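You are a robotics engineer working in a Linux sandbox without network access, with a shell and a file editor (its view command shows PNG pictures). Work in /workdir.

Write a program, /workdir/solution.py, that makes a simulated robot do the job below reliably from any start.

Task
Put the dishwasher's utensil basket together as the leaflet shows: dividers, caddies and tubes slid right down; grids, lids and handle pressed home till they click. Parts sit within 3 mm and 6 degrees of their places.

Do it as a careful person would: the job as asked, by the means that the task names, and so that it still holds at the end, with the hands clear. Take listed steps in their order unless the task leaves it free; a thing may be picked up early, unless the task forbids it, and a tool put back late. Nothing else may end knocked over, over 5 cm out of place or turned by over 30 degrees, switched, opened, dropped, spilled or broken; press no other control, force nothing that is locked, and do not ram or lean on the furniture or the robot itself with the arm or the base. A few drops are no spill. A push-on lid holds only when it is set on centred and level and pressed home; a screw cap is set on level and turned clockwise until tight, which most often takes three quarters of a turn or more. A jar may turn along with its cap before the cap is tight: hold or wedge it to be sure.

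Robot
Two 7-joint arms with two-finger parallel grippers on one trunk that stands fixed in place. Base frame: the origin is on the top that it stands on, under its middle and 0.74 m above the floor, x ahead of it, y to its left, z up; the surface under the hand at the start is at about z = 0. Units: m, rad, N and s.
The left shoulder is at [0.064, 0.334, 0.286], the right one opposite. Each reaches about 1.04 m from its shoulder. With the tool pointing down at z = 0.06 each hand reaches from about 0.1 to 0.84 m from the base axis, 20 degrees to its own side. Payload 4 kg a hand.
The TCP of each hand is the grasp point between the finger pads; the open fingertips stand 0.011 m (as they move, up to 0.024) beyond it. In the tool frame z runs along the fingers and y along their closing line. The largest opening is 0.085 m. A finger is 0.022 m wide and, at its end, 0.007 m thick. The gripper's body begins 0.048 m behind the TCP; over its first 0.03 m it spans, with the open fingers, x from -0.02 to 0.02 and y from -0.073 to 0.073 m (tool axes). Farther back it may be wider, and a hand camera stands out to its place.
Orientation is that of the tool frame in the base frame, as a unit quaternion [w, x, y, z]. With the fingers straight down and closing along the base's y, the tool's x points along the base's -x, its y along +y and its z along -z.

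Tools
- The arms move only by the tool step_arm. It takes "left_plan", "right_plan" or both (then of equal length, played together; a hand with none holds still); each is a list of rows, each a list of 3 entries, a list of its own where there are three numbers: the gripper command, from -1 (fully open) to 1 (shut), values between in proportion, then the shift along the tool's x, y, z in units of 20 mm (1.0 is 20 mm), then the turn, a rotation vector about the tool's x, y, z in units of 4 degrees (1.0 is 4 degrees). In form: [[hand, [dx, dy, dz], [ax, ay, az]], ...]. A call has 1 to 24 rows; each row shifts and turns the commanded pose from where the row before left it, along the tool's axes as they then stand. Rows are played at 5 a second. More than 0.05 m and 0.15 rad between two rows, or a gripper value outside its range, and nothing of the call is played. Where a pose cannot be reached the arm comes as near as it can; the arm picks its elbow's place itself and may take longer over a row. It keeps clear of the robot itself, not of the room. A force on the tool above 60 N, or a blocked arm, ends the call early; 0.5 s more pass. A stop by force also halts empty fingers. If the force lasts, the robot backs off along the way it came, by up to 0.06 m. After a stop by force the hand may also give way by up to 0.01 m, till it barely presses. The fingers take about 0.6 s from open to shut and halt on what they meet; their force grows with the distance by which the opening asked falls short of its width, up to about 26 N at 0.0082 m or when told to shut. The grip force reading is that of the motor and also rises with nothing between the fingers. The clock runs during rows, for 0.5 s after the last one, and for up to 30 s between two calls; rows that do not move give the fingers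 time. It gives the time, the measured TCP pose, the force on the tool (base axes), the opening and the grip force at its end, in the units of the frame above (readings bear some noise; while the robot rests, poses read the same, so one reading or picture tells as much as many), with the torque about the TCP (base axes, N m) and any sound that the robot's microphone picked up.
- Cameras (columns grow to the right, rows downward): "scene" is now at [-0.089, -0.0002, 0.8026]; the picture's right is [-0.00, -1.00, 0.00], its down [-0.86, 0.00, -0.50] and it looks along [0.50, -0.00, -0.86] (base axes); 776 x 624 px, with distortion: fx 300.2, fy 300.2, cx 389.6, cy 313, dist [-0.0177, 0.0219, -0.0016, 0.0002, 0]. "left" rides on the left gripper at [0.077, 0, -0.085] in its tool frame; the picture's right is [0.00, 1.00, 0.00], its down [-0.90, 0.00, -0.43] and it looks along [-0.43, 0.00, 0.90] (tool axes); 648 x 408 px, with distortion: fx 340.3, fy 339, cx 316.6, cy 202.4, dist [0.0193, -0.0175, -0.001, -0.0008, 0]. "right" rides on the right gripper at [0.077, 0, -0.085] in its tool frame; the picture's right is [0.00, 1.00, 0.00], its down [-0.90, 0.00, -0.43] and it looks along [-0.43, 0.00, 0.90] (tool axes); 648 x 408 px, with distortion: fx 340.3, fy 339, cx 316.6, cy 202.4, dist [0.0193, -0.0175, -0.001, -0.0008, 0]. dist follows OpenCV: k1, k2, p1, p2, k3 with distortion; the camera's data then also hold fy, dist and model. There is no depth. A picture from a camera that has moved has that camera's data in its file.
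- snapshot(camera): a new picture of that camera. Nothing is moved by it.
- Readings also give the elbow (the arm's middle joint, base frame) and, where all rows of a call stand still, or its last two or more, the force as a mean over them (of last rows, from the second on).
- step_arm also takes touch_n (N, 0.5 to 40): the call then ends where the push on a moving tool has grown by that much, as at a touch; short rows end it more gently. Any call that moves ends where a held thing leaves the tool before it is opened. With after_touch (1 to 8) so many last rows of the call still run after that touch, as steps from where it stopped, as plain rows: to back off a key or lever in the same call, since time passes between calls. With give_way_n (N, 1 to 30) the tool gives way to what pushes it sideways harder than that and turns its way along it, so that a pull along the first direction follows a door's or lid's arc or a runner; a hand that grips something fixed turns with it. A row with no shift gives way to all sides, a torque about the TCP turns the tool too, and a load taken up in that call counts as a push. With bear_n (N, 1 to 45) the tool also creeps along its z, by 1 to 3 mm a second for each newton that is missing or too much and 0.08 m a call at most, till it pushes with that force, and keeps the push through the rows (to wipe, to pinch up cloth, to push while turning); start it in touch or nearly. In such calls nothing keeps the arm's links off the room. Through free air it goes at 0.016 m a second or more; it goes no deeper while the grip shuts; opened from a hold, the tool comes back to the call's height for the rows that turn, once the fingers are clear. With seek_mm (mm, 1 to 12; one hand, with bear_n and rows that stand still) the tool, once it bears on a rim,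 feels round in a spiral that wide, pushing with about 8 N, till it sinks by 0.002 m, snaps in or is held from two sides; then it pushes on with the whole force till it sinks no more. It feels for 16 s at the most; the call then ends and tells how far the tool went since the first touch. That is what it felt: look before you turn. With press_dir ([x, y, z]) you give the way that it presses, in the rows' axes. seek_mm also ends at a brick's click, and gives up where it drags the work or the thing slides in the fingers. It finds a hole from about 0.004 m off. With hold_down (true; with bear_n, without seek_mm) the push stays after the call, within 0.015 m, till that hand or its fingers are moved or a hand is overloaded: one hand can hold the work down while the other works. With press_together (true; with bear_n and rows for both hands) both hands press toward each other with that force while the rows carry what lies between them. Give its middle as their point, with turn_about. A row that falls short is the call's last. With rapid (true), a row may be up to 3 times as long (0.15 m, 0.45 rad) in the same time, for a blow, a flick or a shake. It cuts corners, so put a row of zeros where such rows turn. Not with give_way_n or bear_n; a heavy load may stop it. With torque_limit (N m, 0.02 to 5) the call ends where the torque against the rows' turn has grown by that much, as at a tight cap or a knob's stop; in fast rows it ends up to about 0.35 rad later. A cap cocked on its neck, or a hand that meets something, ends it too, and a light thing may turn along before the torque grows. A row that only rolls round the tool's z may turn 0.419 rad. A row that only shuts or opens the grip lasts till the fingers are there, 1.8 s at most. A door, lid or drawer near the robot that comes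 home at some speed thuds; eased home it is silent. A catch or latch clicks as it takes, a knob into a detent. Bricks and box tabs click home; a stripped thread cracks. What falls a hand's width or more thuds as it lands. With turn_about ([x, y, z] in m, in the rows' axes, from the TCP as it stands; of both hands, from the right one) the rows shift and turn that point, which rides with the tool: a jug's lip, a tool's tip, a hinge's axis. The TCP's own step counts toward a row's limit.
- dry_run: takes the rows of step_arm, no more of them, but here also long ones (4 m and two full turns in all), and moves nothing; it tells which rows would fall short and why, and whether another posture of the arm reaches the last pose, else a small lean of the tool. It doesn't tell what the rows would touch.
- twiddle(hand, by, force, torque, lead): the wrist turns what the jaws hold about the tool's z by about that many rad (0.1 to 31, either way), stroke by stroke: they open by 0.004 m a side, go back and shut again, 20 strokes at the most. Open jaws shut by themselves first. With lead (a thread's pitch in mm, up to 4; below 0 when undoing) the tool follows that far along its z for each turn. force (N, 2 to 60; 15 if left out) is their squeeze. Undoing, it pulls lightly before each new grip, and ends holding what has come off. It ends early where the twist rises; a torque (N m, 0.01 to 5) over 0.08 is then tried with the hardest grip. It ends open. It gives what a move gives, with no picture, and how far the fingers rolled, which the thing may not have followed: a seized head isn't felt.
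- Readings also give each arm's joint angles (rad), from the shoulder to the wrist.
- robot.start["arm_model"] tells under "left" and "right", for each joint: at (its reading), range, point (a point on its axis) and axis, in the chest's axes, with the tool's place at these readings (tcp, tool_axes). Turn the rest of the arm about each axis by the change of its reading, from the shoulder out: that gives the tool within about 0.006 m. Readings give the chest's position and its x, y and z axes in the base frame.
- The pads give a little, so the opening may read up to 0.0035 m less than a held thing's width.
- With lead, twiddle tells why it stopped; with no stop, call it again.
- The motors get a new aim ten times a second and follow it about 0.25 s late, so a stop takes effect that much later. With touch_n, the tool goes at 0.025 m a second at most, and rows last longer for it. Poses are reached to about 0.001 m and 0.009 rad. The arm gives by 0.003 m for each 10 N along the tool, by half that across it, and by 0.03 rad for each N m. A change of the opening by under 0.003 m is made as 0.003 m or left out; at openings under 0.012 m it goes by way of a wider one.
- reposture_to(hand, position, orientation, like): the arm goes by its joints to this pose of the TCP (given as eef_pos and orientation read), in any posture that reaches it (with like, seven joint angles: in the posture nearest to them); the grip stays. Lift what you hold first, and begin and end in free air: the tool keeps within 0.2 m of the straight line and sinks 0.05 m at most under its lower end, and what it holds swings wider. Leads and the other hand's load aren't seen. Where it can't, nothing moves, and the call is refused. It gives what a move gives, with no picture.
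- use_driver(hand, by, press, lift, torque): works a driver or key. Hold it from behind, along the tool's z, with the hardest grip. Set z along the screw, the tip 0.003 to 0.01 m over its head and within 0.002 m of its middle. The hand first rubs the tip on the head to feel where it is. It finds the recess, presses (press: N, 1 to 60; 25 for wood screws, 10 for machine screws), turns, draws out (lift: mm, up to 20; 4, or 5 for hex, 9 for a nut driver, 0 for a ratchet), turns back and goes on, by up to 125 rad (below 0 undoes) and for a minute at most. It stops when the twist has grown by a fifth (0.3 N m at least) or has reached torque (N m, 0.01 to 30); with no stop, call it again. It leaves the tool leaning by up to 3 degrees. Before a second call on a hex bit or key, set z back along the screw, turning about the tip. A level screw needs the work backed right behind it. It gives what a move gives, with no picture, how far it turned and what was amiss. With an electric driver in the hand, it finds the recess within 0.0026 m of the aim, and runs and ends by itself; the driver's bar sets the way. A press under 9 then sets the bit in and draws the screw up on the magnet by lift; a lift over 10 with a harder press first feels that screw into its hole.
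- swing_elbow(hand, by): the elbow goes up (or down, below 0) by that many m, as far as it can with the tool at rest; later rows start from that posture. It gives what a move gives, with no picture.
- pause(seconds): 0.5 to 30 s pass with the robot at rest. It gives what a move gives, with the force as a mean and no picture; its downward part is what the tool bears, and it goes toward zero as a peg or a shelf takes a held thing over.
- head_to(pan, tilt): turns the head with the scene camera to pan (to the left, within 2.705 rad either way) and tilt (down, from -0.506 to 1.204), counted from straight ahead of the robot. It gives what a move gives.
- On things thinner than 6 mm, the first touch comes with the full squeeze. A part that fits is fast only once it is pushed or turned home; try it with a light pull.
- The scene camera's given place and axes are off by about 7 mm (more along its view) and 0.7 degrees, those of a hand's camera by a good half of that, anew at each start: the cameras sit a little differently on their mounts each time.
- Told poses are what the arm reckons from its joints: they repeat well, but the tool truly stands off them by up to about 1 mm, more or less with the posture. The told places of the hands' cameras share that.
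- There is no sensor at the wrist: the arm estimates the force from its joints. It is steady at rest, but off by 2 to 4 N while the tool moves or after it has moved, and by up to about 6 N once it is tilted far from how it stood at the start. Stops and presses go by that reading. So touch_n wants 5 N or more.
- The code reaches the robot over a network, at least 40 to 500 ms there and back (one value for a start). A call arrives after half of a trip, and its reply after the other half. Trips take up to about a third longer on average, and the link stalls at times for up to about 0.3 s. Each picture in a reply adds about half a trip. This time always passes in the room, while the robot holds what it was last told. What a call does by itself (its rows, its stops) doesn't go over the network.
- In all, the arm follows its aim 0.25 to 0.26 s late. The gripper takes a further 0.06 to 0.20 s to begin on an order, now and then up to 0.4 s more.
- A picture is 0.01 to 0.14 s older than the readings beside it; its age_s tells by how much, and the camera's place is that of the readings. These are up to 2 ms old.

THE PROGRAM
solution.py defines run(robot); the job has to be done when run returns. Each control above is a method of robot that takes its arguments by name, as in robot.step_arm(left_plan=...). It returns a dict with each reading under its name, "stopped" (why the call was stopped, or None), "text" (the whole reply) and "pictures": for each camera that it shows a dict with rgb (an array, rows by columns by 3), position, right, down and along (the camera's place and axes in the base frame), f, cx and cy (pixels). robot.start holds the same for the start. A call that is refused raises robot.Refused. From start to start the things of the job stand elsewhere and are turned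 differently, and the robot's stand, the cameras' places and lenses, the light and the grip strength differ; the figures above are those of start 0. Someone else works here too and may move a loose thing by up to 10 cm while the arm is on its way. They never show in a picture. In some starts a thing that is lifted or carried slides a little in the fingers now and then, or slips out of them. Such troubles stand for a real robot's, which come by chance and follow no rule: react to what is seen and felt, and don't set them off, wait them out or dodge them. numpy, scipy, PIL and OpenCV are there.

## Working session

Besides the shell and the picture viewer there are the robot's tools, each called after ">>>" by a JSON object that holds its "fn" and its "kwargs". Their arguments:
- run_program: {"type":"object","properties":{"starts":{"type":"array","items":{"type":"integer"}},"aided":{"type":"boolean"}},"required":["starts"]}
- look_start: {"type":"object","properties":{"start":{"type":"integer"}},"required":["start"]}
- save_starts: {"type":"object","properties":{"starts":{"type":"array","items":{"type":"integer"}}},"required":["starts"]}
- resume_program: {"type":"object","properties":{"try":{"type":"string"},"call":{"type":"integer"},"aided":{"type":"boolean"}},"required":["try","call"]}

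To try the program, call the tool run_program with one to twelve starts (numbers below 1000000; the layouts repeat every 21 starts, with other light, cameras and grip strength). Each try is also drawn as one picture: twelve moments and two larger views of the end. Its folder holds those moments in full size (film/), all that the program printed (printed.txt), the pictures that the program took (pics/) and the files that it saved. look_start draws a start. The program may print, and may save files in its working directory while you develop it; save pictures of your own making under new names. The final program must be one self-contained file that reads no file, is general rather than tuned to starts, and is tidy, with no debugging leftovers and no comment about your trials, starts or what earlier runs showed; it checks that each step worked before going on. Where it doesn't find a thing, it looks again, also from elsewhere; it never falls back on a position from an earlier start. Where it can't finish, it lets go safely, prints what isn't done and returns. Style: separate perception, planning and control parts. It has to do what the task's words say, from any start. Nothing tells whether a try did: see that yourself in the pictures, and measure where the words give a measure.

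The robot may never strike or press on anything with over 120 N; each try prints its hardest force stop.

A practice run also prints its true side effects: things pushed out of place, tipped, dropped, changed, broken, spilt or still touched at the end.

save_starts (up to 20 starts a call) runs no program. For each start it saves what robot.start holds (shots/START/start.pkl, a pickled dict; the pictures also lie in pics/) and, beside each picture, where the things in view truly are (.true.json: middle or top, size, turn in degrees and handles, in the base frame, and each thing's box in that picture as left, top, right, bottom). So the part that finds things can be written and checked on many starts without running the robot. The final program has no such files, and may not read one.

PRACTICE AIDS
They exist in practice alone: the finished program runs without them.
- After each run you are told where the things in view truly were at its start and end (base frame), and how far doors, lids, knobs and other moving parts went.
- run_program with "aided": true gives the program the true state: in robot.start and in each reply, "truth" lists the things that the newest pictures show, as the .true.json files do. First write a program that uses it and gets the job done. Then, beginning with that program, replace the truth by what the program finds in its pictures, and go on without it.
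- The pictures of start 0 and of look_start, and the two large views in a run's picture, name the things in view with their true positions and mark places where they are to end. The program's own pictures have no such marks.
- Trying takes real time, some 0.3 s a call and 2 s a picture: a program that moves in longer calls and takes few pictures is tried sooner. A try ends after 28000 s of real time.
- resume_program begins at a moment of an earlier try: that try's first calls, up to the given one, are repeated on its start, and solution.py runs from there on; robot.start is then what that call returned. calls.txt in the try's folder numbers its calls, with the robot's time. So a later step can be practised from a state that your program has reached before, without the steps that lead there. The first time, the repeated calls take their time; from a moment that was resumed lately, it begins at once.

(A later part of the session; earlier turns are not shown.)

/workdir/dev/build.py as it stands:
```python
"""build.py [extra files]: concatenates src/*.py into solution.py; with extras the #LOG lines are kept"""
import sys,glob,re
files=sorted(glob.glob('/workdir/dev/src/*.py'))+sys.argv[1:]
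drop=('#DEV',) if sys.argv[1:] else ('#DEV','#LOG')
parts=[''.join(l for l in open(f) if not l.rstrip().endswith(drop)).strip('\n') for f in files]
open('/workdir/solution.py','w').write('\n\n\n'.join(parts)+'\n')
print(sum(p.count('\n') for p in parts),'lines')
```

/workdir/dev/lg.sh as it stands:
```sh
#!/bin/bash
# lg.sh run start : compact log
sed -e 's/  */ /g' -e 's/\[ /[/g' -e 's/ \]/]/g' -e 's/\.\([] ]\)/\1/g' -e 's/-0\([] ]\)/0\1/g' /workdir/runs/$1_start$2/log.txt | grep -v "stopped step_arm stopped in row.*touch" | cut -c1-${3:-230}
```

```bash
cd /workdir/dev; cat > ev.sh <<'E'
#!/bin/bash
# ev.sh RRR start : events only
./lg.sh $1 $2 ${3:-130} | grep -v " miss \| entry \|  down \| down [-0-9]\| work \|recheck\| world \| mount \|basket \[(np\|route [a-z]* [0-9]\|watcher\|follow basket 0.[6-9]\|see [a-z ]* 0.[6-9]\| short \|-> seat"
E
chmod +x ev.sh; for s in 16 19; do echo "=== $s"; ./ev.sh 022 $s | head -75; done
```

```text
=== 16
 153.3 c56 p17 slide basket left [0 30 0 0 0 0]
 199.6 c61 p18 see basket 0.01 [-0.8 -0.7 0 0 0 -0.2] truth[96.3, 6.7, 0.0, 3.3] tilt 0
 206.6 c65 p19 see basket 0.06 [-0.3 -0.3 0 0 0 0.1] truth[96.8, 7.1, -0.0, 3.6] tilt 0
 206.6 c65 p19 slide basket left [0 30 0 0 0 0]
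 214.7 c69 p20 see basket 0.01 [-0.7 -0.2 0 0 0 -0.2] truth[96.4, 7.2, -0.0, 3.3] tilt 0
 221.7 c73 p21 see basket 0.05 [-0.4 -0.1 -0.1 0 0 0.1] truth[96.7, 7.4, -0.1, 3.6] tilt 0
 221.7 c73 p21 TROUBLE the basket isn't where it was
 248.1 c86 p25 == divider left from [0.421 0.426 0.052] seat lean 0 cost 0.0
 268.7 c95 p26 gripped 0.0027 [-0.3 0 -0.1 0 -0.2 -0.1]
 292.2 c109 p28 INJECT divider [0.33 0.061 0.181]
 296.3 c110 p28 TROUBLE the divider slipped out of the fingers
 327.5 c123 p32 tumbled divider 1.33 0.79 0.42 [0.342 0.096 0.064] 104 truth[3.0, -4.0, 14.7, 13.3] tilt 41
 327.5 c123 p32 tumbled divider 0.49 0.21 0.36 [0.333 0.008 0.069] 120 truth[-6.5, -91.6, 19.9, 54.1] tilt 41
 327.5 c123 p32 tumbled divider 0.13 0.28 0.16 [0.388 -0.171 0.047] 102 truth[49.3, -271.2, -2.3, -37.8] tilt 41
 445.8 c169 p40 pressed on False
 473.4 c183 p44 seat 0.37 [0 -0.7 3.9 -1 0.2 -0.2] truth[4.4, 25.9, 5.9, 77.9] tilt 70
 473.4 c183 p44 TROUBLE the divider isn't home
 506.8 c195 p48 tumbled divider 1.2 0.78 0.49 [0.345 0.098 0.054] 73 truth[6.3, -0.5, 4.0, -4.8] tilt 70
 506.8 c195 p48 tip out ('left', array([0.15, 0.12, 0]), array([-73., -42., 105]))
 535.7 c203 p49 gripped 0.0072 [0 -0.6 0 0 0 0.1]
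 629.6 c258 p62 tumbled divider 0.98 1.0 0.85 [0.098 0.119 0.002] 90 truth[0.9, -1.0, -0.3, -47.5] tilt 90
 629.6 c258 p62 == divider left from [0.417 0.501 0.053] seat lean 0 cost 0.0
 652.6 c268 p63 gripped 0.0027 [0.3 -0.3 -0.7 -0.1 0 0.1]
 704.2 c302 p73 seat 0.76 [0.2 0 -0.1 0 0.3 0.1] truth[1.6, 0.1, -0.1, -0.3] tilt 0
 704.2 c302 p73 TROUBLE no hand gets at the divider
 746.4 c318 p77 TROUBLE no hand gets at the divider
 777.9 c332 p81 TROUBLE no hand gets at the divider
 808.8 c346 p85 TROUBLE no hand gets at the divider
 836.9 c356 p88 TROUBLE no hand gets at the divider
 858.0 c366 p91 == divider right from [0.099 0.12 0.003] PINCH83 lean 20 cost 7.0
 891.6 c380 p93 gripped 0.0699 [3.9 2.8 8.1 0 0 -0.2]
 891.6 c380 p93 missed 0.0699 [3.9 2.8 8.1 0 0 -0.2]
 895.0 c382 p93 TROUBLE the fingers didn't close on the divider
 929.7 c399 p97 TROUBLE no hand gets at the divider
 960.8 c413 p101 TROUBLE no hand gets at the divider
 991.7 c427 p105 TROUBLE no hand gets at the divider
1024.2 c442 p109 TROUBLE no hand gets at the divider
1049.7 c452 p112 == divider right from [0.095 0.127 0.003] PINCH83 lean 20 cost 7.0
1083.9 c464 p113 stopped step_arm stopped in row 3 (right hand): the held thing left the tool; the commanded pose is now the measu
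1083.9 c464 p113 gripped 0.0711 [3.6 3.7 7.7 0.1 -0.5 -0.1]
1083.9 c464 p113 missed 0.0711 [3.6 3.7 7.7 0.1 -0.5 -0.1]
1086.5 c466 p113 TROUBLE the fingers didn't close on the divider
1119.6 c482 p117 TROUBLE no hand gets at the divider
1150.2 c496 p121 TROUBLE no hand gets at the divider
1180.9 c509 p125 TROUBLE no hand gets at the divider
1209.7 c523 p129 TROUBLE no hand gets at the divider
1245.1 c540 p133 GIVEN UP a divider could not be put in
1254.9 c542 p133 cpu 148
=== 19
 136.1 c56 p17 == divider left from [0.402 0.446 0.052] seat lean 0 cost 0.0
 182.4 c66 p18 gripped 0.0026 [0.2 0.7 -0.6 0.3 0.2 0]
 208.5 c84 p22 INJECT divider [0.431 0.12 0.181]
 212.5 c85 p22 TROUBLE the divider slipped out of the fingers
 253.2 c99 p26 tumbled divider 1.65 0.66 0.75 [0.446 0.089 0.102] 90 truth[0.7, -0.7, 0.3, 41.1] tilt 90
 253.2 c99 p26 == divider left from [0.446 0.089 0.102] PINCH83 lean 0 cost 2.3
 283.9 c107 p27 gripped 0.0825 [-3.2 0.7 -4.1 -0.2 0 -0.2]
 285.1 c108 p27 -> HANDOVER [0.363 0.034 0.236] -96 -1.4
 308.7 c122 p30 gripped 0.0026 [0 0.3 -0.2 0 0.2 -0.1]
 358.2 c151 p38 seat 0.66 [0.1 0.1 0 0 0.4 0.1] truth[0.8, -0.6, 0.1, 0.4] tilt 0
 358.2 c151 p38 == divider left from [0.398 0.521 0.053] seat lean 0 cost 0.0
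 380.8 c162 p39 gripped 0.0026 [-0.5 0.4 -0.4 0.2 -0.1 -0.1]
 409.6 c181 p43 INJECT divider [0.429 0.134 0.182]
 413.5 c182 p43 TROUBLE the divider slipped out of the fingers
 443.7 c196 p47 tumbled divider 0.38 0.26 0.37 [0.527 0.182 0.036] 69 truth[10.5, 3.2, 9.3, 42.6] tilt 123
 516.3 c221 p55 tip out ('right', array([0.27, 0.06, 0]), array([6., -42., 98]))
 547.6 c229 p56 gripped 0.0069 [-0.1 0.5 0 -0.1 -0.2 0]
 676.2 c292 p69 pressed on False
 704.9 c306 p73 seat 0.66 [-0.2 0.1 2.7 0.1 1.4 0.1] truth[1.7, -1.9, 2.3, -0.0] tilt 2
 704.9 c306 p73 TROUBLE the divider isn't home
 734.8 c318 p77 tumbled divider 0.34 0.51 0.38 [0.533 0.172 0.02] 92 truth[55.3, -5.3, 18.8, 51.4] tilt 90
 807.6 c344 p85 tumbled divider 0.11 0.62 0.56 [0.535 0.179 0.002] 90 truth[57.3, 1.6, 0.7, -73.8] tilt 90
 807.6 c344 p85 == divider left from [0.439 0.079 0.053] seat lean 2 cost 0.0
 837.4 c353 p86 gripped 0.0026 [0.2 0 -0.3 0.3 -0.2 0.1]
 848.2 c361 p88 basket? 0.5 [-2.7 0.8 -0.1 0 0 0.3]
 848.2 c361 p88 basket? 0.51 [-0.9 -0.2 0.2 0 0 0.1]
 848.2 c361 p88 TROUBLE the basket isn't where it was
 880.9 c374 p92 follow basket 0.55 [-0.4 0 0.7 0 0 0.2] truth[1.5, -0.6, -2.3, 0.5] tilt 3
 908.5 c382 p94 basket? 0.5 [1 0.5 -0.3 0 0 -0.3]
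 908.5 c382 p94 basket? 0.51 [1.9 0.2 0 0 0 -0.1]
 908.5 c382 p94 TROUBLE the basket isn't where it was
 942.5 c395 p98 follow basket 0.54 [0.3 -0.5 0.8 0 0 0.5] truth[0.6, -0.9, -2.2, 0.7] tilt 3
 965.7 c404 p100 basket? 0.52 [1 0.9 -0.4 0 0 -0.4]
 965.7 c404 p100 basket? 0.47 [-3 -1.3 0 0 0 0]
 965.7 c404 p100 TROUBLE the basket isn't where it was
 994.1 c418 p104 follow basket 0.56 [-0.4 -1.3 0.8 0 0 0.2] truth[0.7, -0.9, -2.2, 0.5] tilt 3
1022.7 c427 p106 basket? 0.51 [2 0.8 -0.4 0 0 -0.1]
1022.7 c427 p106 basket? 0.51 [2.6 -0.5 0.1 0 0 0.1]
1022.7 c427 p106 TROUBLE the basket isn't where it was
1055.0 c441 p110 follow basket 0.53 [0 -1.6 0.6 0 0 0.1] truth[0.5, -0.9, -2.4, 0.5] tilt 3
1080.3 c449 p112 basket? 0.48 [0.1 0 -0.3 0 0 0.1]
1080.3 c449 p112 basket? 0.5 [0.1 -0.1 0.1 0 0 0]
1080.3 c449 p112 TROUBLE the basket isn't where it was
1113.0 c462 p116 follow basket 0.55 [-0.7 0.3 0.6 0 0 0.4] truth[0.1, -0.6, -2.4, 0.6] tilt 3
1141.4 c470 p118 basket? 0.5 [2 0.6 -0.2 0 0 -0.2]
1141.4 c470 p118 basket? 0.47 [2 0.1 0.2 0 0 -0.3]
1141.4 c470 p118 TROUBLE the basket isn't where it was
1177.9 c483 p122 follow basket 0.52 [0.6 -0.6 0.7 0 0 0] truth[0.5, -0.8, -2.3, 0.7] tilt 3
1203.7 c492 p124 basket? 0.51 [0.1 0.4 -0.5 0 0 -0.5]
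1203.7 c492 p124 basket? 0.51 [-0.2 -0.4 0 0 0 -0.3]
1203.7 c492 p124 TROUBLE the basket isn't where it was
1235.2 c506 p128 follow basket 0.53 [-0.2 -1 0.6 0 0 0.1] truth[1.0, -0.9, -2.4, 0.4] tilt 3
1263.4 c515 p130 basket? 0.51 [1.6 0.4 -0.2 0 0 -0.1]
1263.4 c515 p130 basket? 0.52 [1.8 -0.7 0 0 0 0]
1263.4 c515 p130 TROUBLE the basket isn't where it was
1296.6 c529 p134 follow basket 0.55 [-0.1 -1.1 0.7 0 0 0.1] truth[0.6, -0.9, -2.3, 0.4] tilt 3
1296.6 c529 p134 -> LAY None None None
1361.0 c554 p139 follow basket 0.49 [0 0.7 0.3 0 0 0] truth[0.6, -0.1, -2.7, 0.4] tilt 3
1361.0 c554 p139 tumbled divider 1.38 0.98 0.87 [0.241 0.069 0.002] 90 truth[0.5, -0.8, 0.1, -62.6] tilt 90
1361.0 c554 p139 == divider left from [0.241 0.069 0.002] PINCH83 lean 0 cost 3.0
1402.9 c566 p140 gripped 0.0828 [-3.7 -0.4 -0.5 -0.3 0 0.1]
1404.1 c567 p140 -> HANDOVER [0.346 0.031 0.236] -88 -0.4
1431.0 c584 p144 gripped 0.0026 [-0.4 0.3 -0.1 -0.4 -0.1 0.2]
1450.0 c593 p146 basket? 0.53 [1.1 -0.7 0.1 0 0 0.3]
1450.0 c593 p146 basket? 0.5 [0.2 -0.5 -0.1 0 0 -0.2]
1450.0 c593 p146 TROUBLE the basket isn't where it was
1479.7 c607 p150 follow basket 0.56 [-0.2 1.2 0.6 0 0 0.2] truth[1.2, -0.0, -2.4, 0.3] tilt 3
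1479.7 c607 p150 GIVEN UP a divider could not be put in
1496.3 c609 p150 heard thud
1496.3 c609 p150 stopped reposture_to stopped (right hand): the held thing left the tool; the commanded pose is now the measured o
1496.3 c609 p150 cpu 198
```

```bash
cd /workdir/runs; for d in 0*; do if [ -f $d/log.txt ]; then n=$(grep -c "INJECT\|DROP" $d/log.txt); m=$(grep -c "left the tool\|slipped" $d/log.txt); g=$(grep -c gripped $d/log.txt); echo -n "$d inj$n slip$m grips$g; "; fi; done; echo; grep -h -B3 "left the tool" 01[0-5]*/log.txt 018*/log.txt | cut -c1-170 | head -30
```

```text
011_start1 inj0 slip0 grips13; 012_start0 inj0 slip0 grips0; 012_start1 inj0 slip0 grips0; 012_start2 inj0 slip0 grips0; 012_start3 inj0 slip0 grips0; 012_start4 inj0 slip0 grips0; 012_start5 inj0 slip0 grips0; 013_start0 inj0 slip2 grips1; 013_start1 inj0 slip0 grips15; 013_start2 inj0 slip0 grips14; 013_start3 inj0 slip0 grips1; 013_start5 inj0 slip0 grips1; 014_start3 inj0 slip0 grips14; 014_start4 inj0 slip0 grips13; 014_start5 inj0 slip0 grips20; 014_start6 inj0 slip0 grips9; 014_start7 inj0 slip4 grips12; 014_start8 inj0 slip0 grips11; 015_start3 inj0 slip0 grips15; 015_start4 inj0 slip0 grips14; 015_start6 inj0 slip0 grips14; 015_start8 inj0 slip0 grips14; 016_start1 inj11 slip0 grips11; 016_start2 inj12 slip0 grips12; 016_start5 inj10 slip0 grips10; 016_start9 inj11 slip0 grips12; 017_start1 inj2 slip0 grips14; 017_start2 inj1 slip1 grips12; 017_start5 inj4 slip3 grips15; 017_start9 inj0 slip0 grips0; 018_start0 inj0 slip0 grips15; 018_start10 inj0 slip0 grips15; 018_start7 inj0 slip0 grips13; 018_start9 inj0 slip0 grips14; 020_start13 inj1 slip2 grips2; 020_start14 inj2 slip2 grips3; 020_start15 inj2 slip1 grips5; 020_start16 inj0 slip0 grips0; 021_start16 inj1 slip1 grips5; 021_start17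 inj1 slip3 grips4; 021_start18 inj1 slip1 grips4; 021_start19 inj2 slip2 grips8; 022_start16 inj1 slip2 grips5; 022_start17 inj2 slip2 grips4; 022_start18 inj2 slip2 grips6; 022_start19 inj2 slip3 grips8; 
 214.1 c73 p20 see divider 0.85 [ 0.1  0.2  0.5  0.1  0.3 -0.1] truth[-0.1, -1.0, 1.6, -0.6] tilt 0
 219.6 c75 p20 gripped 0.0027 [-0.2  0.6 -0.1  0.1 -0.  -0. ]
 227.2 c79 p20    heard thud
 227.2 c79 p20    stopped reposture_to stopped (left hand): the held thing left the tool; the commanded pose is now the measured one [-1.8  0.7 -0.3]
--
 146.6 c52 p16 == divider left from [0.4   0.446 0.053] to [0.052 0.    0.004] 0 seat lean 0 cost 0.0
 198.2 c57 p17 see divider 0.72 [ 0.4  0.  -0.2 -0.  -0.  -0.2] truth[0.7, -0.5, 0.6, -0.2] tilt 0
 204.1 c59 p17 gripped 0.0029 [ 0.2 -0.2 -0.1  0.3 -0.1  0.1]
 215.6 c63 p17    stopped reposture_to stopped (left hand): the held thing left the tool; the commanded pose is now the measured one [-0.5 -1.8  0.5]
--
1835.4 c648 p170   watcher [0.25 0.15 0.27]
1838.8 c650 p170 TROUBLE the left arm finds no way to its goal
1842.9 c652 p170    heard thud
1842.9 c652 p170    stopped reposture_to stopped (right hand): the held thing left the tool; the commanded pose is now the measured one [-1.2 -0.2  1.5]
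```

```bash
cd /workdir/dev; python3 sh.py 22 19 "[44,46,59,62,63,64]"
```

```text
(no output)
```

View /tmp/o.png

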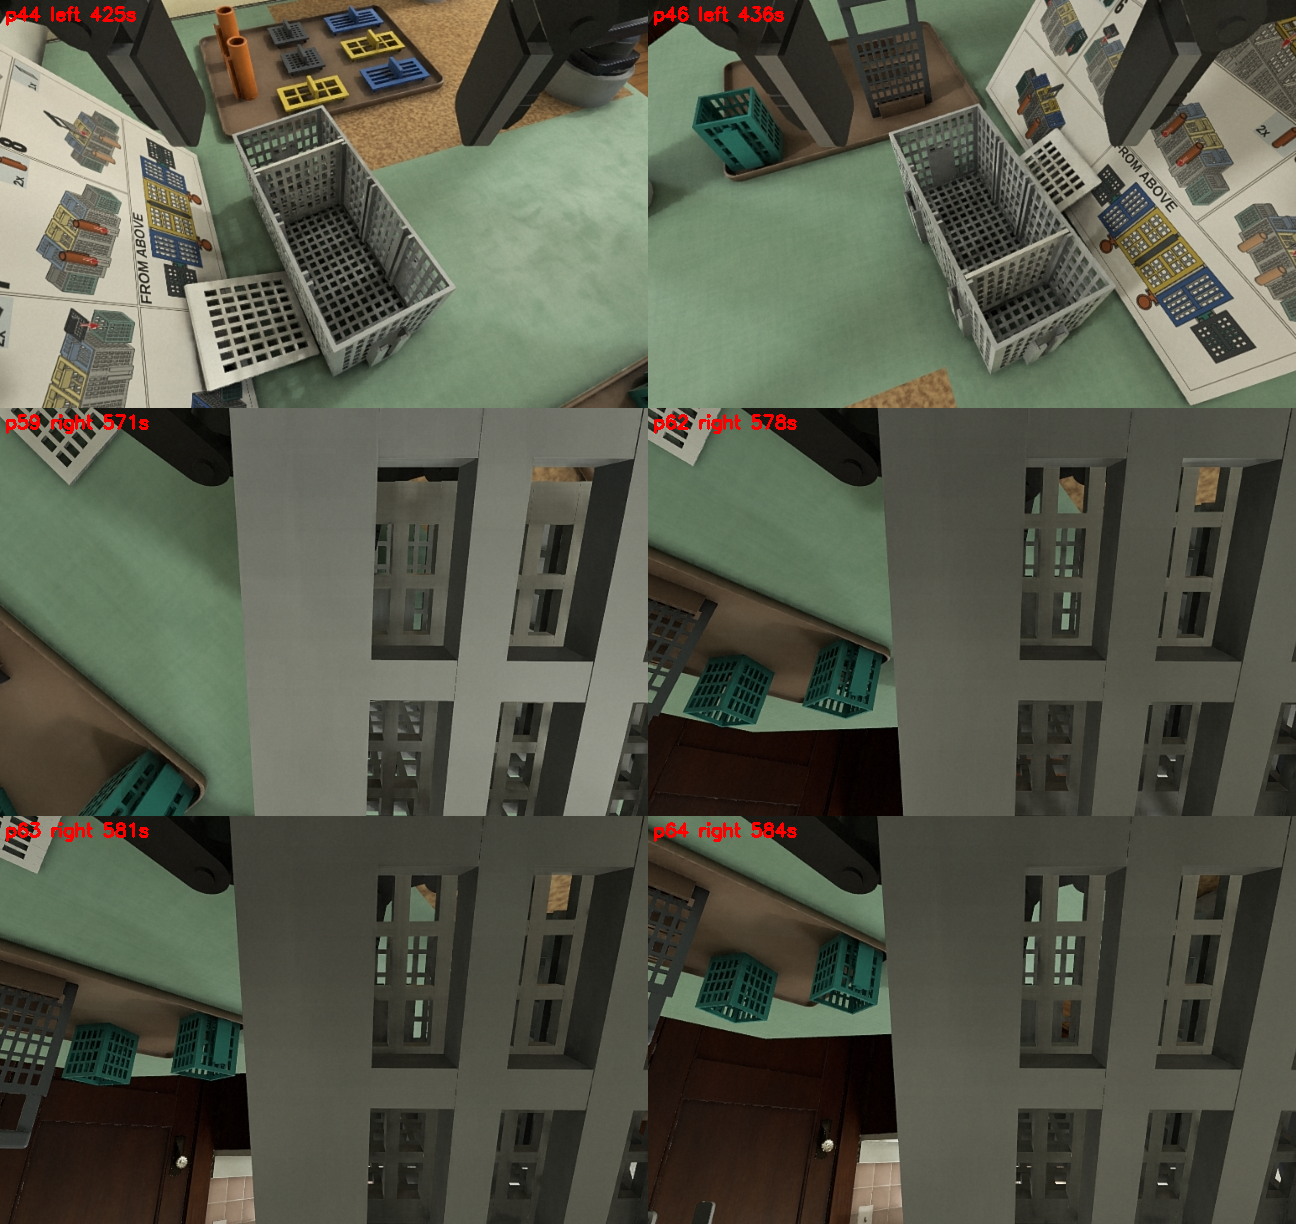

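```bash
cd /workdir/dev; python3 build.py exp/log.py
```

```text
2742 lines
```

>>> {"fn": "run_program", "kwargs": {"starts": [21,22,23,34,35,36], "aided": true}}

```text
start 21: the program ran to its end; ended at 1515 s after 696 calls; force stops 0; side effects: none; picture: runs/023_start21/film.png
truly, at the start (base frame, m): utensil basket middle [0.424, 0.058, 0.05], turned -107.0 degrees; basket divider middle [0.413, 0.401, 0.052], turned -99.0 degrees; side caddy middle [0.273, 0.426, 0.039], turned -96.0 degrees; chopstick tube middle [0.456, -0.24, 0.044], turned -180.0 degrees; basket divider middle [0.401, 0.327, 0.052], turned -99.0 degrees; side caddy middle [0.285, 0.279, 0.039], turned 145.0 degrees; chopstick tube middle [0.456, -0.32, 0.044], turned -180.0 degrees; caddy lid middle [0.36, -0.28, 0.017], turned -90.0 degrees; fork grid middle [0.245, -0.202, 0.017], turned -90.0 degrees; spoon grid middle [0.245, -0.28, 0.017], turned -90.0 degrees; caddy lid middle [0.36, -0.358, 0.017], turned -90.0 degrees; fork grid middle [0.245, -0.358, 0.017], turned -90.0 degrees; spoon grid middle [0.37, -0.202, 0.017], turned -90.0 degrees; basket handle middle [0.388, 0.252, 0.082], turned -99.0 degrees; utensil basket leaflet middle [0.64, 0.035, 0.133], turned -90.0 degrees; grid tray middle [0.34, -0.28, 0.006], turned -90.0 degrees
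truly, at the end (base frame, m): utensil basket middle [0.414, 0.025, 0.05], turned -108.0 degrees; basket divider middle [0.401, -0.025, 0.052], turned 72.0 degrees; side caddy middle [0.459, 0.148, 0.035], turned 72.0 degrees; chopstick tube middle [0.343, -0.005, 0.04], turned 162.0 degrees; basket divider middle [0.434, 0.074, 0.052], turned -108.0 degrees; side caddy middle [0.376, -0.1, 0.035], turned -108.0 degrees; chopstick tube middle [0.376, 0.093, 0.04], turned 162.0 degrees; caddy lid middle [0.375, -0.104, 0.075], turned -108.0 degrees; fork grid middle [0.393, -0.05, 0.105], turned 72.0 degrees; spoon grid middle [0.426, 0.049, 0.105], turned 72.0 degrees; caddy lid middle [0.46, 0.152, 0.075], turned -108.0 degrees; fork grid middle [0.442, 0.098, 0.105], turned 72.0 degrees; spoon grid middle [0.409, 0.0, 0.105], turned -108.0 degrees; basket handle middle [0.417, 0.024, 0.082], turned -108.0 degrees; checked napkin middle [0.13, -0.619, 0.017], its own corners [[0.077, -0.616, 0.025], [0.139, -0.707, 0.003], [0.106, -0.661, 0.032], [0.07, -0.508, 0.003]], 19% lying open; divider tray middle [0.342, 0.337, 0.012], turned -100.0 degrees
The basket is put together.

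start 22: the program ran to its end; ended at 1313 s after 660 calls; force stops 0; side effects: none; picture: runs/023_start22/film.png
truly, at the start (base frame, m): utensil basket middle [0.448, 0.058, 0.05], turned -92.0 degrees; basket divider middle [0.4, 0.475, 0.052], turned -90.0 degrees; side caddy middle [0.277, 0.484, 0.039], turned -168.0 degrees; chopstick tube middle [0.456, -0.19, 0.044], turned -180.0 degrees; basket divider middle [0.4, 0.4, 0.052], turned -90.0 degrees; side caddy middle [0.246, 0.329, 0.039], turned 176.0 degrees; chopstick tube middle [0.456, -0.27, 0.044], turned -180.0 degrees; caddy lid middle [0.36, -0.23, 0.017], turned -90.0 degrees; fork grid middle [0.245, -0.152, 0.017], turned -90.0 degrees; spoon grid middle [0.148, -0.248, 0.013], turned 175.0 degrees; caddy lid middle [0.36, -0.308, 0.017], turned -90.0 degrees; fork grid middle [0.245, -0.308, 0.017], turned -90.0 degrees; spoon grid middle [0.37, -0.152, 0.017], turned -90.0 degrees; basket handle middle [0.4, 0.324, 0.082], turned -90.0 degrees; utensil basket leaflet middle [0.626, 0.105, 0.133], turned -87.0 degrees; grid tray middle [0.34, -0.23, 0.006], turned -90.0 degrees
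truly, at the end (base frame, m): utensil basket middle [0.444, 0.062, 0.05], turned -91.0 degrees; basket divider middle [0.449, 0.115, 0.052], turned 89.0 degrees; side caddy middle [0.445, -0.068, 0.035], turned -91.0 degrees; chopstick tube middle [0.385, 0.012, 0.04], turned 179.0 degrees; basket divider middle [0.447, 0.01, 0.052], turned 89.0 degrees; side caddy middle [0.45, 0.193, 0.035], turned 89.0 degrees; chopstick tube middle [0.387, 0.115, 0.04], turned 179.0 degrees; caddy lid middle [0.45, 0.197, 0.075], turned -91.0 degrees; fork grid middle [0.446, -0.016, 0.105], turned -91.0 degrees; spoon grid middle [0.448, 0.088, 0.105], turned 89.0 degrees; caddy lid middle [0.445, -0.072, 0.075], turned -91.0 degrees; fork grid middle [0.449, 0.14, 0.105], turned 89.0 degrees; spoon grid middle [0.447, 0.036, 0.105], turned -91.0 degrees; basket handle middle [0.448, 0.062, 0.082], turned 89.0 degrees; checked napkin middle [0.13, -0.569, 0.017], its own corners [[0.077, -0.566, 0.025], [0.139, -0.657, 0.003], [0.106, -0.611, 0.032], [0.07, -0.458, 0.003]], 19% lying open; divider tray middle [0.34, 0.4, 0.012], turned -90.0 degrees
The basket is put together.

start 23: the program ran to its end; ended at 1138 s after 650 calls; force stops 0; side effects: none; picture: runs/023_start23/film.png
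truly, at the start (base frame, m): utensil basket middle [0.416, 0.052, 0.05], turned 66.0 degrees; basket divider middle [0.424, 0.438, 0.052], turned -91.0 degrees; chopstick tube middle [0.456, -0.19, 0.044], turned -180.0 degrees; basket divider middle [0.423, 0.363, 0.052], turned -91.0 degrees; side caddy middle [0.274, 0.31, 0.039], turned -1.0 degrees; chopstick tube middle [0.456, -0.27, 0.044], turned -180.0 degrees; caddy lid middle [0.36, -0.23, 0.017], turned -90.0 degrees; fork grid middle [0.186, -0.162, 0.017], turned 79.0 degrees; spoon grid middle [0.245, -0.23, 0.017], turned -90.0 degrees; caddy lid middle [0.36, -0.308, 0.017], turned -90.0 degrees; fork grid middle [0.245, -0.308, 0.017], turned -90.0 degrees; spoon grid middle [0.37, -0.152, 0.017], turned -90.0 degrees; basket handle middle [0.422, 0.287, 0.082], turned -91.0 degrees; utensil basket leaflet middle [0.64, 0.085, 0.133], turned -90.0 degrees; grid tray middle [0.34, -0.23, 0.006], turned -90.0 degrees; divider tray middle [0.363, 0.364, 0.012], turned -91.0 degrees
truly, at the end (base frame, m): utensil basket middle [0.416, 0.052, 0.05], turned 67.0 degrees; basket divider middle [0.392, 0.006, 0.052], turned -113.0 degrees; side caddy middle [0.465, 0.173, 0.035], turned 67.0 degrees; chopstick tube middle [0.49, 0.076, 0.04], turned -24.0 degrees; basket divider middle [0.434, 0.101, 0.052], turned -113.0 degrees; side caddy middle [0.362, -0.066, 0.035], turned -114.0 degrees; chopstick tube middle [0.449, -0.019, 0.04], turned -23.0 degrees; caddy lid middle [0.36, -0.07, 0.075], turned 66.0 degrees; fork grid middle [0.382, -0.018, 0.105], turned 67.0 degrees; spoon grid middle [0.403, 0.03, 0.105], turned 67.0 degrees; caddy lid middle [0.467, 0.177, 0.075], turned -113.0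 degrees; fork grid middle [0.444, 0.125, 0.105], turned 67.0 degrees; spoon grid middle [0.423, 0.078, 0.105], turned 67.0 degrees; basket handle middle [0.413, 0.054, 0.082], turned -113.0 degrees; checked napkin middle [0.13, -0.569, 0.017], its own corners [[0.077, -0.566, 0.025], [0.139, -0.657, 0.003], [0.106, -0.611, 0.032], [0.07, -0.458, 0.003]], 19% lying open; divider tray middle [0.363, 0.365, 0.012], turned -90.0 degrees
The basket is put together.

start 34: the program ran to its end; ended at 1620 s after 708 calls; force stops 0; side effects: none; picture: runs/023_start34/film.png
truly, at the start (base frame, m): utensil basket middle [0.431, 0.157, 0.05], turned -85.0 degrees; basket divider middle [0.413, 0.509, 0.052], turned -90.0 degrees; side caddy middle [0.182, 0.612, 0.035], turned 161.0 degrees; chopstick tube middle [0.457, -0.177, 0.044], turned 178.0 degrees; basket divider middle [0.414, 0.434, 0.052], turned -90.0 degrees; side caddy middle [0.229, 0.351, 0.039], turned 24.0 degrees; chopstick tube middle [0.454, -0.257, 0.044], turned 178.0 degrees; caddy lid middle [0.36, -0.214, 0.017], turned -92.0 degrees; fork grid middle [0.247, -0.132, 0.017], turned -92.0 degrees; spoon grid middle [0.178, -0.215, 0.017], turned 82.0 degrees; caddy lid middle [0.357, -0.292, 0.017], turned -92.0 degrees; fork grid middle [0.242, -0.288, 0.017], turned -92.0 degrees; spoon grid middle [0.372, -0.136, 0.017], turned -92.0 degrees; basket handle middle [0.414, 0.358, 0.082], turned -90.0 degrees; utensil basket leaflet middle [0.638, 0.158, 0.133], turned -88.0 degrees; grid tray middle [0.34, -0.213, 0.006], turned -92.0 degrees
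truly, at the end (base frame, m): utensil basket middle [0.43, 0.139, 0.05], turned -86.0 degrees; basket divider middle [0.43, 0.191, 0.052], turned -86.0 degrees; side caddy middle [0.443, 0.009, 0.035], turned -86.0 degrees; chopstick tube middle [0.377, 0.083, 0.04], turned -176.0 degrees; basket divider middle [0.438, 0.087, 0.052], turned 94.0 degrees; side caddy middle [0.425, 0.269, 0.035], turned 94.0 degrees; chopstick tube middle [0.37, 0.187, 0.04], turned -176.0 degrees; caddy lid middle [0.425, 0.273, 0.075], turned -86.0 degrees; fork grid middle [0.439, 0.061, 0.105], turned -86.0 degrees; spoon grid middle [0.432, 0.165, 0.105], turned -86.0 degrees; caddy lid middle [0.444, 0.005, 0.075], turned 94.0 degrees; fork grid middle [0.428, 0.217, 0.105], turned -86.0 degrees; spoon grid middle [0.436, 0.113, 0.105], turned 94.0 degrees; basket handle middle [0.434, 0.139, 0.082], turned 93.0 degrees; checked napkin middle [0.13, -0.519, 0.017], its own corners [[0.077, -0.516, 0.025], [0.139, -0.607, 0.003], [0.106, -0.561, 0.032], [0.07, -0.408, 0.003]], 19% lying open; divider tray middle [0.354, 0.433, 0.012], turned -90.0 degrees
The basket is put together.

start 35: the program ran to its end; ended at 1320 s after 630 calls; force stops 0; side effects: none; picture: runs/023_start35/film.png
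truly, at the start (base frame, m): utensil basket middle [0.437, 0.142, 0.05], turned -78.0 degrees; basket divider middle [0.403, 0.521, 0.052], turned -90.0 degrees; side caddy middle [0.291, 0.52, 0.039], turned 8.0 degrees; chopstick tube middle [0.456, -0.14, 0.044], turned -180.0 degrees; basket divider middle [0.403, 0.446, 0.052], turned -90.0 degrees; side caddy middle [0.284, 0.407, 0.039], turned 159.0 degrees; chopstick tube middle [0.456, -0.22, 0.044], turned -180.0 degrees; caddy lid middle [0.36, -0.18, 0.017], turned -90.0 degrees; fork grid middle [0.245, -0.102, 0.017], turned -90.0 degrees; spoon grid middle [0.245, -0.18, 0.017], turned -90.0 degrees; caddy lid middle [0.36, -0.258, 0.017], turned -90.0 degrees; fork grid middle [0.245, -0.258, 0.017], turned -90.0 degrees; spoon grid middle [0.37, -0.102, 0.017], turned -90.0 degrees; basket handle middle [0.403, 0.37, 0.082], turned -90.0 degrees; utensil basket leaflet middle [0.63, 0.105, 0.133], turned -89.0 degrees; grid tray middle [0.34, -0.18, 0.006], turned -90.0 degrees
truly, at the end (base frame, m): utensil basket middle [0.437, 0.145, 0.05], turned -78.0 degrees; basket divider middle [0.43, 0.197, 0.052], turned 102.0 degrees; side caddy middle [0.468, 0.018, 0.035], turned -78.0 degrees; chopstick tube middle [0.392, 0.082, 0.04], turned -167.0 degrees; basket divider middle [0.452, 0.096, 0.052], turned 102.0 degrees; side caddy middle [0.413, 0.274, 0.035], turned 102.0 degrees; chopstick tube middle [0.37, 0.183, 0.04], turned -167.0 degrees; caddy lid middle [0.412, 0.277, 0.075], turned -78.0 degrees; fork grid middle [0.457, 0.07, 0.105], turned 102.0 degrees; spoon grid middle [0.436, 0.171, 0.105], turned 102.0 degrees; caddy lid middle [0.469, 0.015, 0.075], turned 102.0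 degrees; fork grid middle [0.425, 0.222, 0.105], turned 102.0 degrees; spoon grid middle [0.446, 0.121, 0.105], turned -78.0 degrees; basket handle middle [0.441, 0.146, 0.082], turned -78.0 degrees; checked napkin middle [0.13, -0.519, 0.017], its own corners [[0.077, -0.516, 0.025], [0.139, -0.607, 0.003], [0.106, -0.561, 0.032], [0.07, -0.408, 0.003]], 19% lying open; divider tray middle [0.343, 0.446, 0.012], turned -90.0 degrees
The basket is put together.

start 36: the program ran to its end; ended at 1216 s after 649 calls; force stops 0; side effects: none; picture: runs/023_start36/film.png
truly, at the start (base frame, m): utensil basket middle [0.445, 0.146, 0.05], turned -89.0 degrees; basket divider middle [0.427, 0.522, 0.052], turned -91.0 degrees; side caddy middle [0.293, 0.522, 0.039], turned 145.0 degrees; chopstick tube middle [0.443, -0.19, 0.044], turned 173.0 degrees; basket divider middle [0.426, 0.447, 0.052], turned -91.0 degrees; side caddy middle [0.24, 0.393, 0.039], turned 17.0 degrees; chopstick tube middle [0.433, -0.269, 0.044], turned 173.0 degrees; caddy lid middle [0.343, -0.217, 0.017], turned -97.0 degrees; fork grid middle [0.146, -0.11, 0.015], turned -83.0 degrees; spoon grid middle [0.266, -0.201, 0.017], turned -1.0 degrees; caddy lid middle [0.333, -0.295, 0.017], turned -97.0 degrees; fork grid middle [0.219, -0.28, 0.017], turned -97.0 degrees; spoon grid middle [0.363, -0.141, 0.017], turned -97.0 degrees; basket handle middle [0.424, 0.37, 0.082], turned -91.0 degrees; utensil basket leaflet middle [0.64, 0.135, 0.133], turned -90.0 degrees; grid tray middle [0.323, -0.215, 0.006], turned -97.0 degrees
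truly, at the end (base frame, m): utensil basket middle [0.446, 0.148, 0.05], turned -89.0 degrees; basket divider middle [0.449, 0.2, 0.052], turned -89.0 degrees; side caddy middle [0.452, 0.017, 0.035], turned -89.0 degrees; chopstick tube middle [0.39, 0.095, 0.04], turned -179.0 degrees; basket divider middle [0.45, 0.096, 0.052], turned -89.0 degrees; side caddy middle [0.448, 0.279, 0.035], turned 90.0 degrees; chopstick tube middle [0.388, 0.199, 0.04], turned -179.0 degrees; caddy lid middle [0.452, 0.013, 0.075], turned -89.0 degrees; fork grid middle [0.448, 0.226, 0.105], turned 91.0 degrees; spoon grid middle [0.449, 0.174, 0.105], turned -89.0 degrees; caddy lid middle [0.448, 0.282, 0.075], turned 90.0 degrees; fork grid middle [0.451, 0.07, 0.105], turned 91.0 degrees; spoon grid middle [0.45, 0.122, 0.105], turned 91.0 degrees; basket handle middle [0.45, 0.148, 0.082], turned 91.0 degrees; checked napkin middle [0.13, -0.519, 0.017], its own corners [[0.077, -0.516, 0.025], [0.139, -0.607, 0.003], [0.106, -0.561, 0.032], [0.07, -0.408, 0.003]], 19% lying open; divider tray middle [0.366, 0.448, 0.012], turned -91.0 degrees
The basket is put together.
```

```bash
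cd /workdir/dev; for s in 21 22 23 34 35 36; do echo "=== $s"; ./ev.sh 023 $s 120 | grep -v "gripped\|pressed True\|seat 0.[6-9]\|== .* seat lean [0-9] " | head -14; done
```

```text
=== 21
 157.0 c56 p17 slide basket left [-10 -30 0 0 0 0]
 220.2 c69 p19 slid 0.8 [0.4 -0.8 0 0 0 -0.2]
 485.7 c195 p47 see spoon grid 0.5 [10 -14.9 -0.1 0.1 -0.2 1.9] truth[-15.9, -1.2, 0.8, -0.1] tilt 0
 495.8 c199 p48 see spoon grid 0.53 [2.9 -14.9 0.3 0 0.7 2.1] truth[-22.8, -1.2, 1.1, 0.1] tilt 0
 495.8 c199 p48 TROUBLE the spoon grid isn't where it was
 546.1 c220 p53 see spoon grid 0.43 [0.2 0.1 0.4 -0.1 -1.2 -0.5] truth[-23.9, -1.6, 1.4, -0.5] tilt 0
 556.0 c224 p54 see spoon grid 0.51 [0.5 0.4 0.5 0 -0.8 0.1] truth[-23.5, -1.2, 1.5, 0.1] tilt 0
 556.0 c224 p54 TROUBLE the spoon grid isn't where it was
 671.6 c282 p68 == fork grid right from [0.245 -0.203 0.018] seat lean 12 cost 1.4
 759.1 c324 p77 == fork grid left from [0.245 -0.359 0.018] seat lean 12 cost 2.7
 844.7 c367 p86 == caddy right from [0.285 0.278 0.039] seat lean 12 cost 3.7
 937.7 c412 p97 == caddy left from [0.273 0.425 0.04] PINCH10 lean 0 cost 1.3
 965.6 c424 p98 -> STOPOVER [0.24 0.06 0] 0 0.0
1515.1 c696 p157 cpu 122
=== 22
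 444.6 c200 p54 == spoon grid left from [0.149 -0.247 0.014] seat lean 13 cost 2.5
 764.4 c371 p90 == caddy right from [0.246 0.329 0.04] PINCH57 lean 0 cost 4.5
 803.0 c384 p91 -> STOPOVER [0.27 0.03 0] 0 0.0
 996.4 c490 p115 == caddy lid right from [0.361 -0.23 0.017] seat lean 12 cost 1.0
1312.5 c660 p152 cpu 128
=== 23
 455.3 c236 p59 == fork grid right from [0.186 -0.162 0.017] seat lean 12 cost 1.2
 820.3 c456 p108 == caddy lid right from [0.361 -0.307 0.016] seat lean 12 cost 1.4
1044.6 c587 p138 see handle 0.54 [0.1 -0.6 -0.6 0.3 -0.4 0.2] truth[-1.5, 0.9, -1.5, -0.3] tilt 2
1137.5 c650 p155 cpu 122
=== 34
 162.2 c56 p17 slide basket left [0 -15 0 0 0 0]
 226.0 c69 p19 slid 0.79 [0.4 -0.6 0 0 0 -0.3]
 446.1 c173 p46 see spoon grid 0.38 [-18.7 -18 0.5 -0.1 -0.3 -8.2] truth[1.3, 3.0, 1.1, -8.4] tilt 0
 452.5 c177 p47 see spoon grid 0.42 [-19 -18.6 0.4 -0.3 -0.6 -8] truth[0.9, 2.4, 1.0, -8.2] tilt 0
 452.5 c177 p47 TROUBLE the spoon grid isn't where it was
 487.4 c190 p51 tumbled spoon grid 1.14 0.97 0.86 [0.351 -0.161 0.018] 0 truth[-1.0, -1.9, 1.5, 0.1] tilt 0
 487.4 c190 p51 tumbled spoon grid 0.4 0.73 0.62 [0.177 -0.216 0.019] 5 truth[-0.6, -1.0, 1.8, -0.5] tilt 5
 591.2 c230 p58 == spoon grid right from [0.177 -0.216 0.019] seat lean 23 cost 2.5
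 986.9 c414 p97 == caddy right from [0.229 0.35 0.038] PINCH50 lean 0 cost 4.4
1025.0 c429 p99 -> STOPOVER [0.27 0.03 0] 0 0.0
1437.5 c625 p144 seat 0.57 [-0.3 -0.2 -0.6 0.2 1 -0.3] truth[2.1, -3.1, -0.3, -0.3] tilt 0
1620.2 c708 p162 cpu 135
=== 35
 432.3 c179 p44 == spoon grid right from [0.244 -0.18 0.017] seat lean 12 cost 1.0
 765.6 c349 p78 == caddy left from [0.284 0.407 0.039] PINCH56 lean 0 cost 1.5
 795.2 c362 p79 -> STOPOVER [0.27 0.06 0] 0 0.0
1242.4 c591 p130 see handle 0.59 [0.1 -0.5 -0.8 0 -0.4 -0.2] truth[-1.1, 0.9, -1.1, -0.3] tilt 1
1319.5 c630 p138 cpu 112
=== 36
 387.1 c190 p48 == spoon grid right from [0.267 -0.2 0.017] seat lean 13 cost 1.0
 540.0 c281 p66 == fork grid right from [0.146 -0.108 0.015] PINCH33 lean 20 cost 2.8
 566.5 c291 p67 -> STOPOVER [0.27 0.03 0] 0 0.0
 758.0 c389 p88 == caddy left from [0.241 0.395 0.039] seat lean 12 cost 5.3
 915.3 c478 p106 == caddy lid right from [0.333 -0.293 0.016] seat lean 22 cost 2.0
1215.7 c649 p143 cpu 107
```

```bash
cd /workdir/dev; ./lg.sh 023 21 140 | awk '$1>470 && $1<672' | grep -i "spoon\|TROUBLE\|gripped\|missed"; python3 sh.py 23 21 "[47,48,50,53]"
```

```text
 485.7 c195 p47 see spoon grid 0.5 [10 -14.9 -0.1 0.1 -0.2 1.9] truth[-15.9, -1.2, 0.8, -0.1] tilt 0
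 495.8 c199 p48 see spoon grid 0.53 [2.9 -14.9 0.3 0 0.7 2.1] truth[-22.8, -1.2, 1.1, 0.1] tilt 0
 495.8 c199 p48 TROUBLE the spoon grid isn't where it was
 525.5 c214 p52 recheck spoon grid 0.56 [1.9 -15.6 0.2 -0.7 0.5 2]
 525.5 c214 p52 == spoon grid left from [0.247 -0.297 0.018] seat lean 1 cost 2.0
 546.1 c220 p53 see spoon grid 0.43 [0.2 0.1 0.4 -0.1 -1.2 -0.5] truth[-23.9, -1.6, 1.4, -0.5] tilt 0
 556.0 c224 p54 see spoon grid 0.51 [0.5 0.4 0.5 0 -0.8 0.1] truth[-23.5, -1.2, 1.5, 0.1] tilt 0
 556.0 c224 p54 TROUBLE the spoon grid isn't where it was
 587.4 c238 p58 recheck spoon grid 0.68 [19.8 0.5 0.8 0 -0.4 -0.1]
 587.4 c238 p58 == spoon grid left from [0.267 -0.296 0.019] seat lean 1 cost 2.1
 608.0 c244 p59 see spoon grid 0.73 [4.7 0.8 -0.7 0.4 0 0.1] truth[0.6, -0.4, 1.2, 0.0] tilt 0
 611.3 c247 p60 see spoon grid 0.76 [0 0.3 -0.5 0.3 -0.1 0] truth[0.6, -0.2, 0.7, -0.0] tilt 0
 617.6 c250 p60 gripped 0.006 [-0.5 -0.8 -0.5 -0.2 -0.2 0]
```

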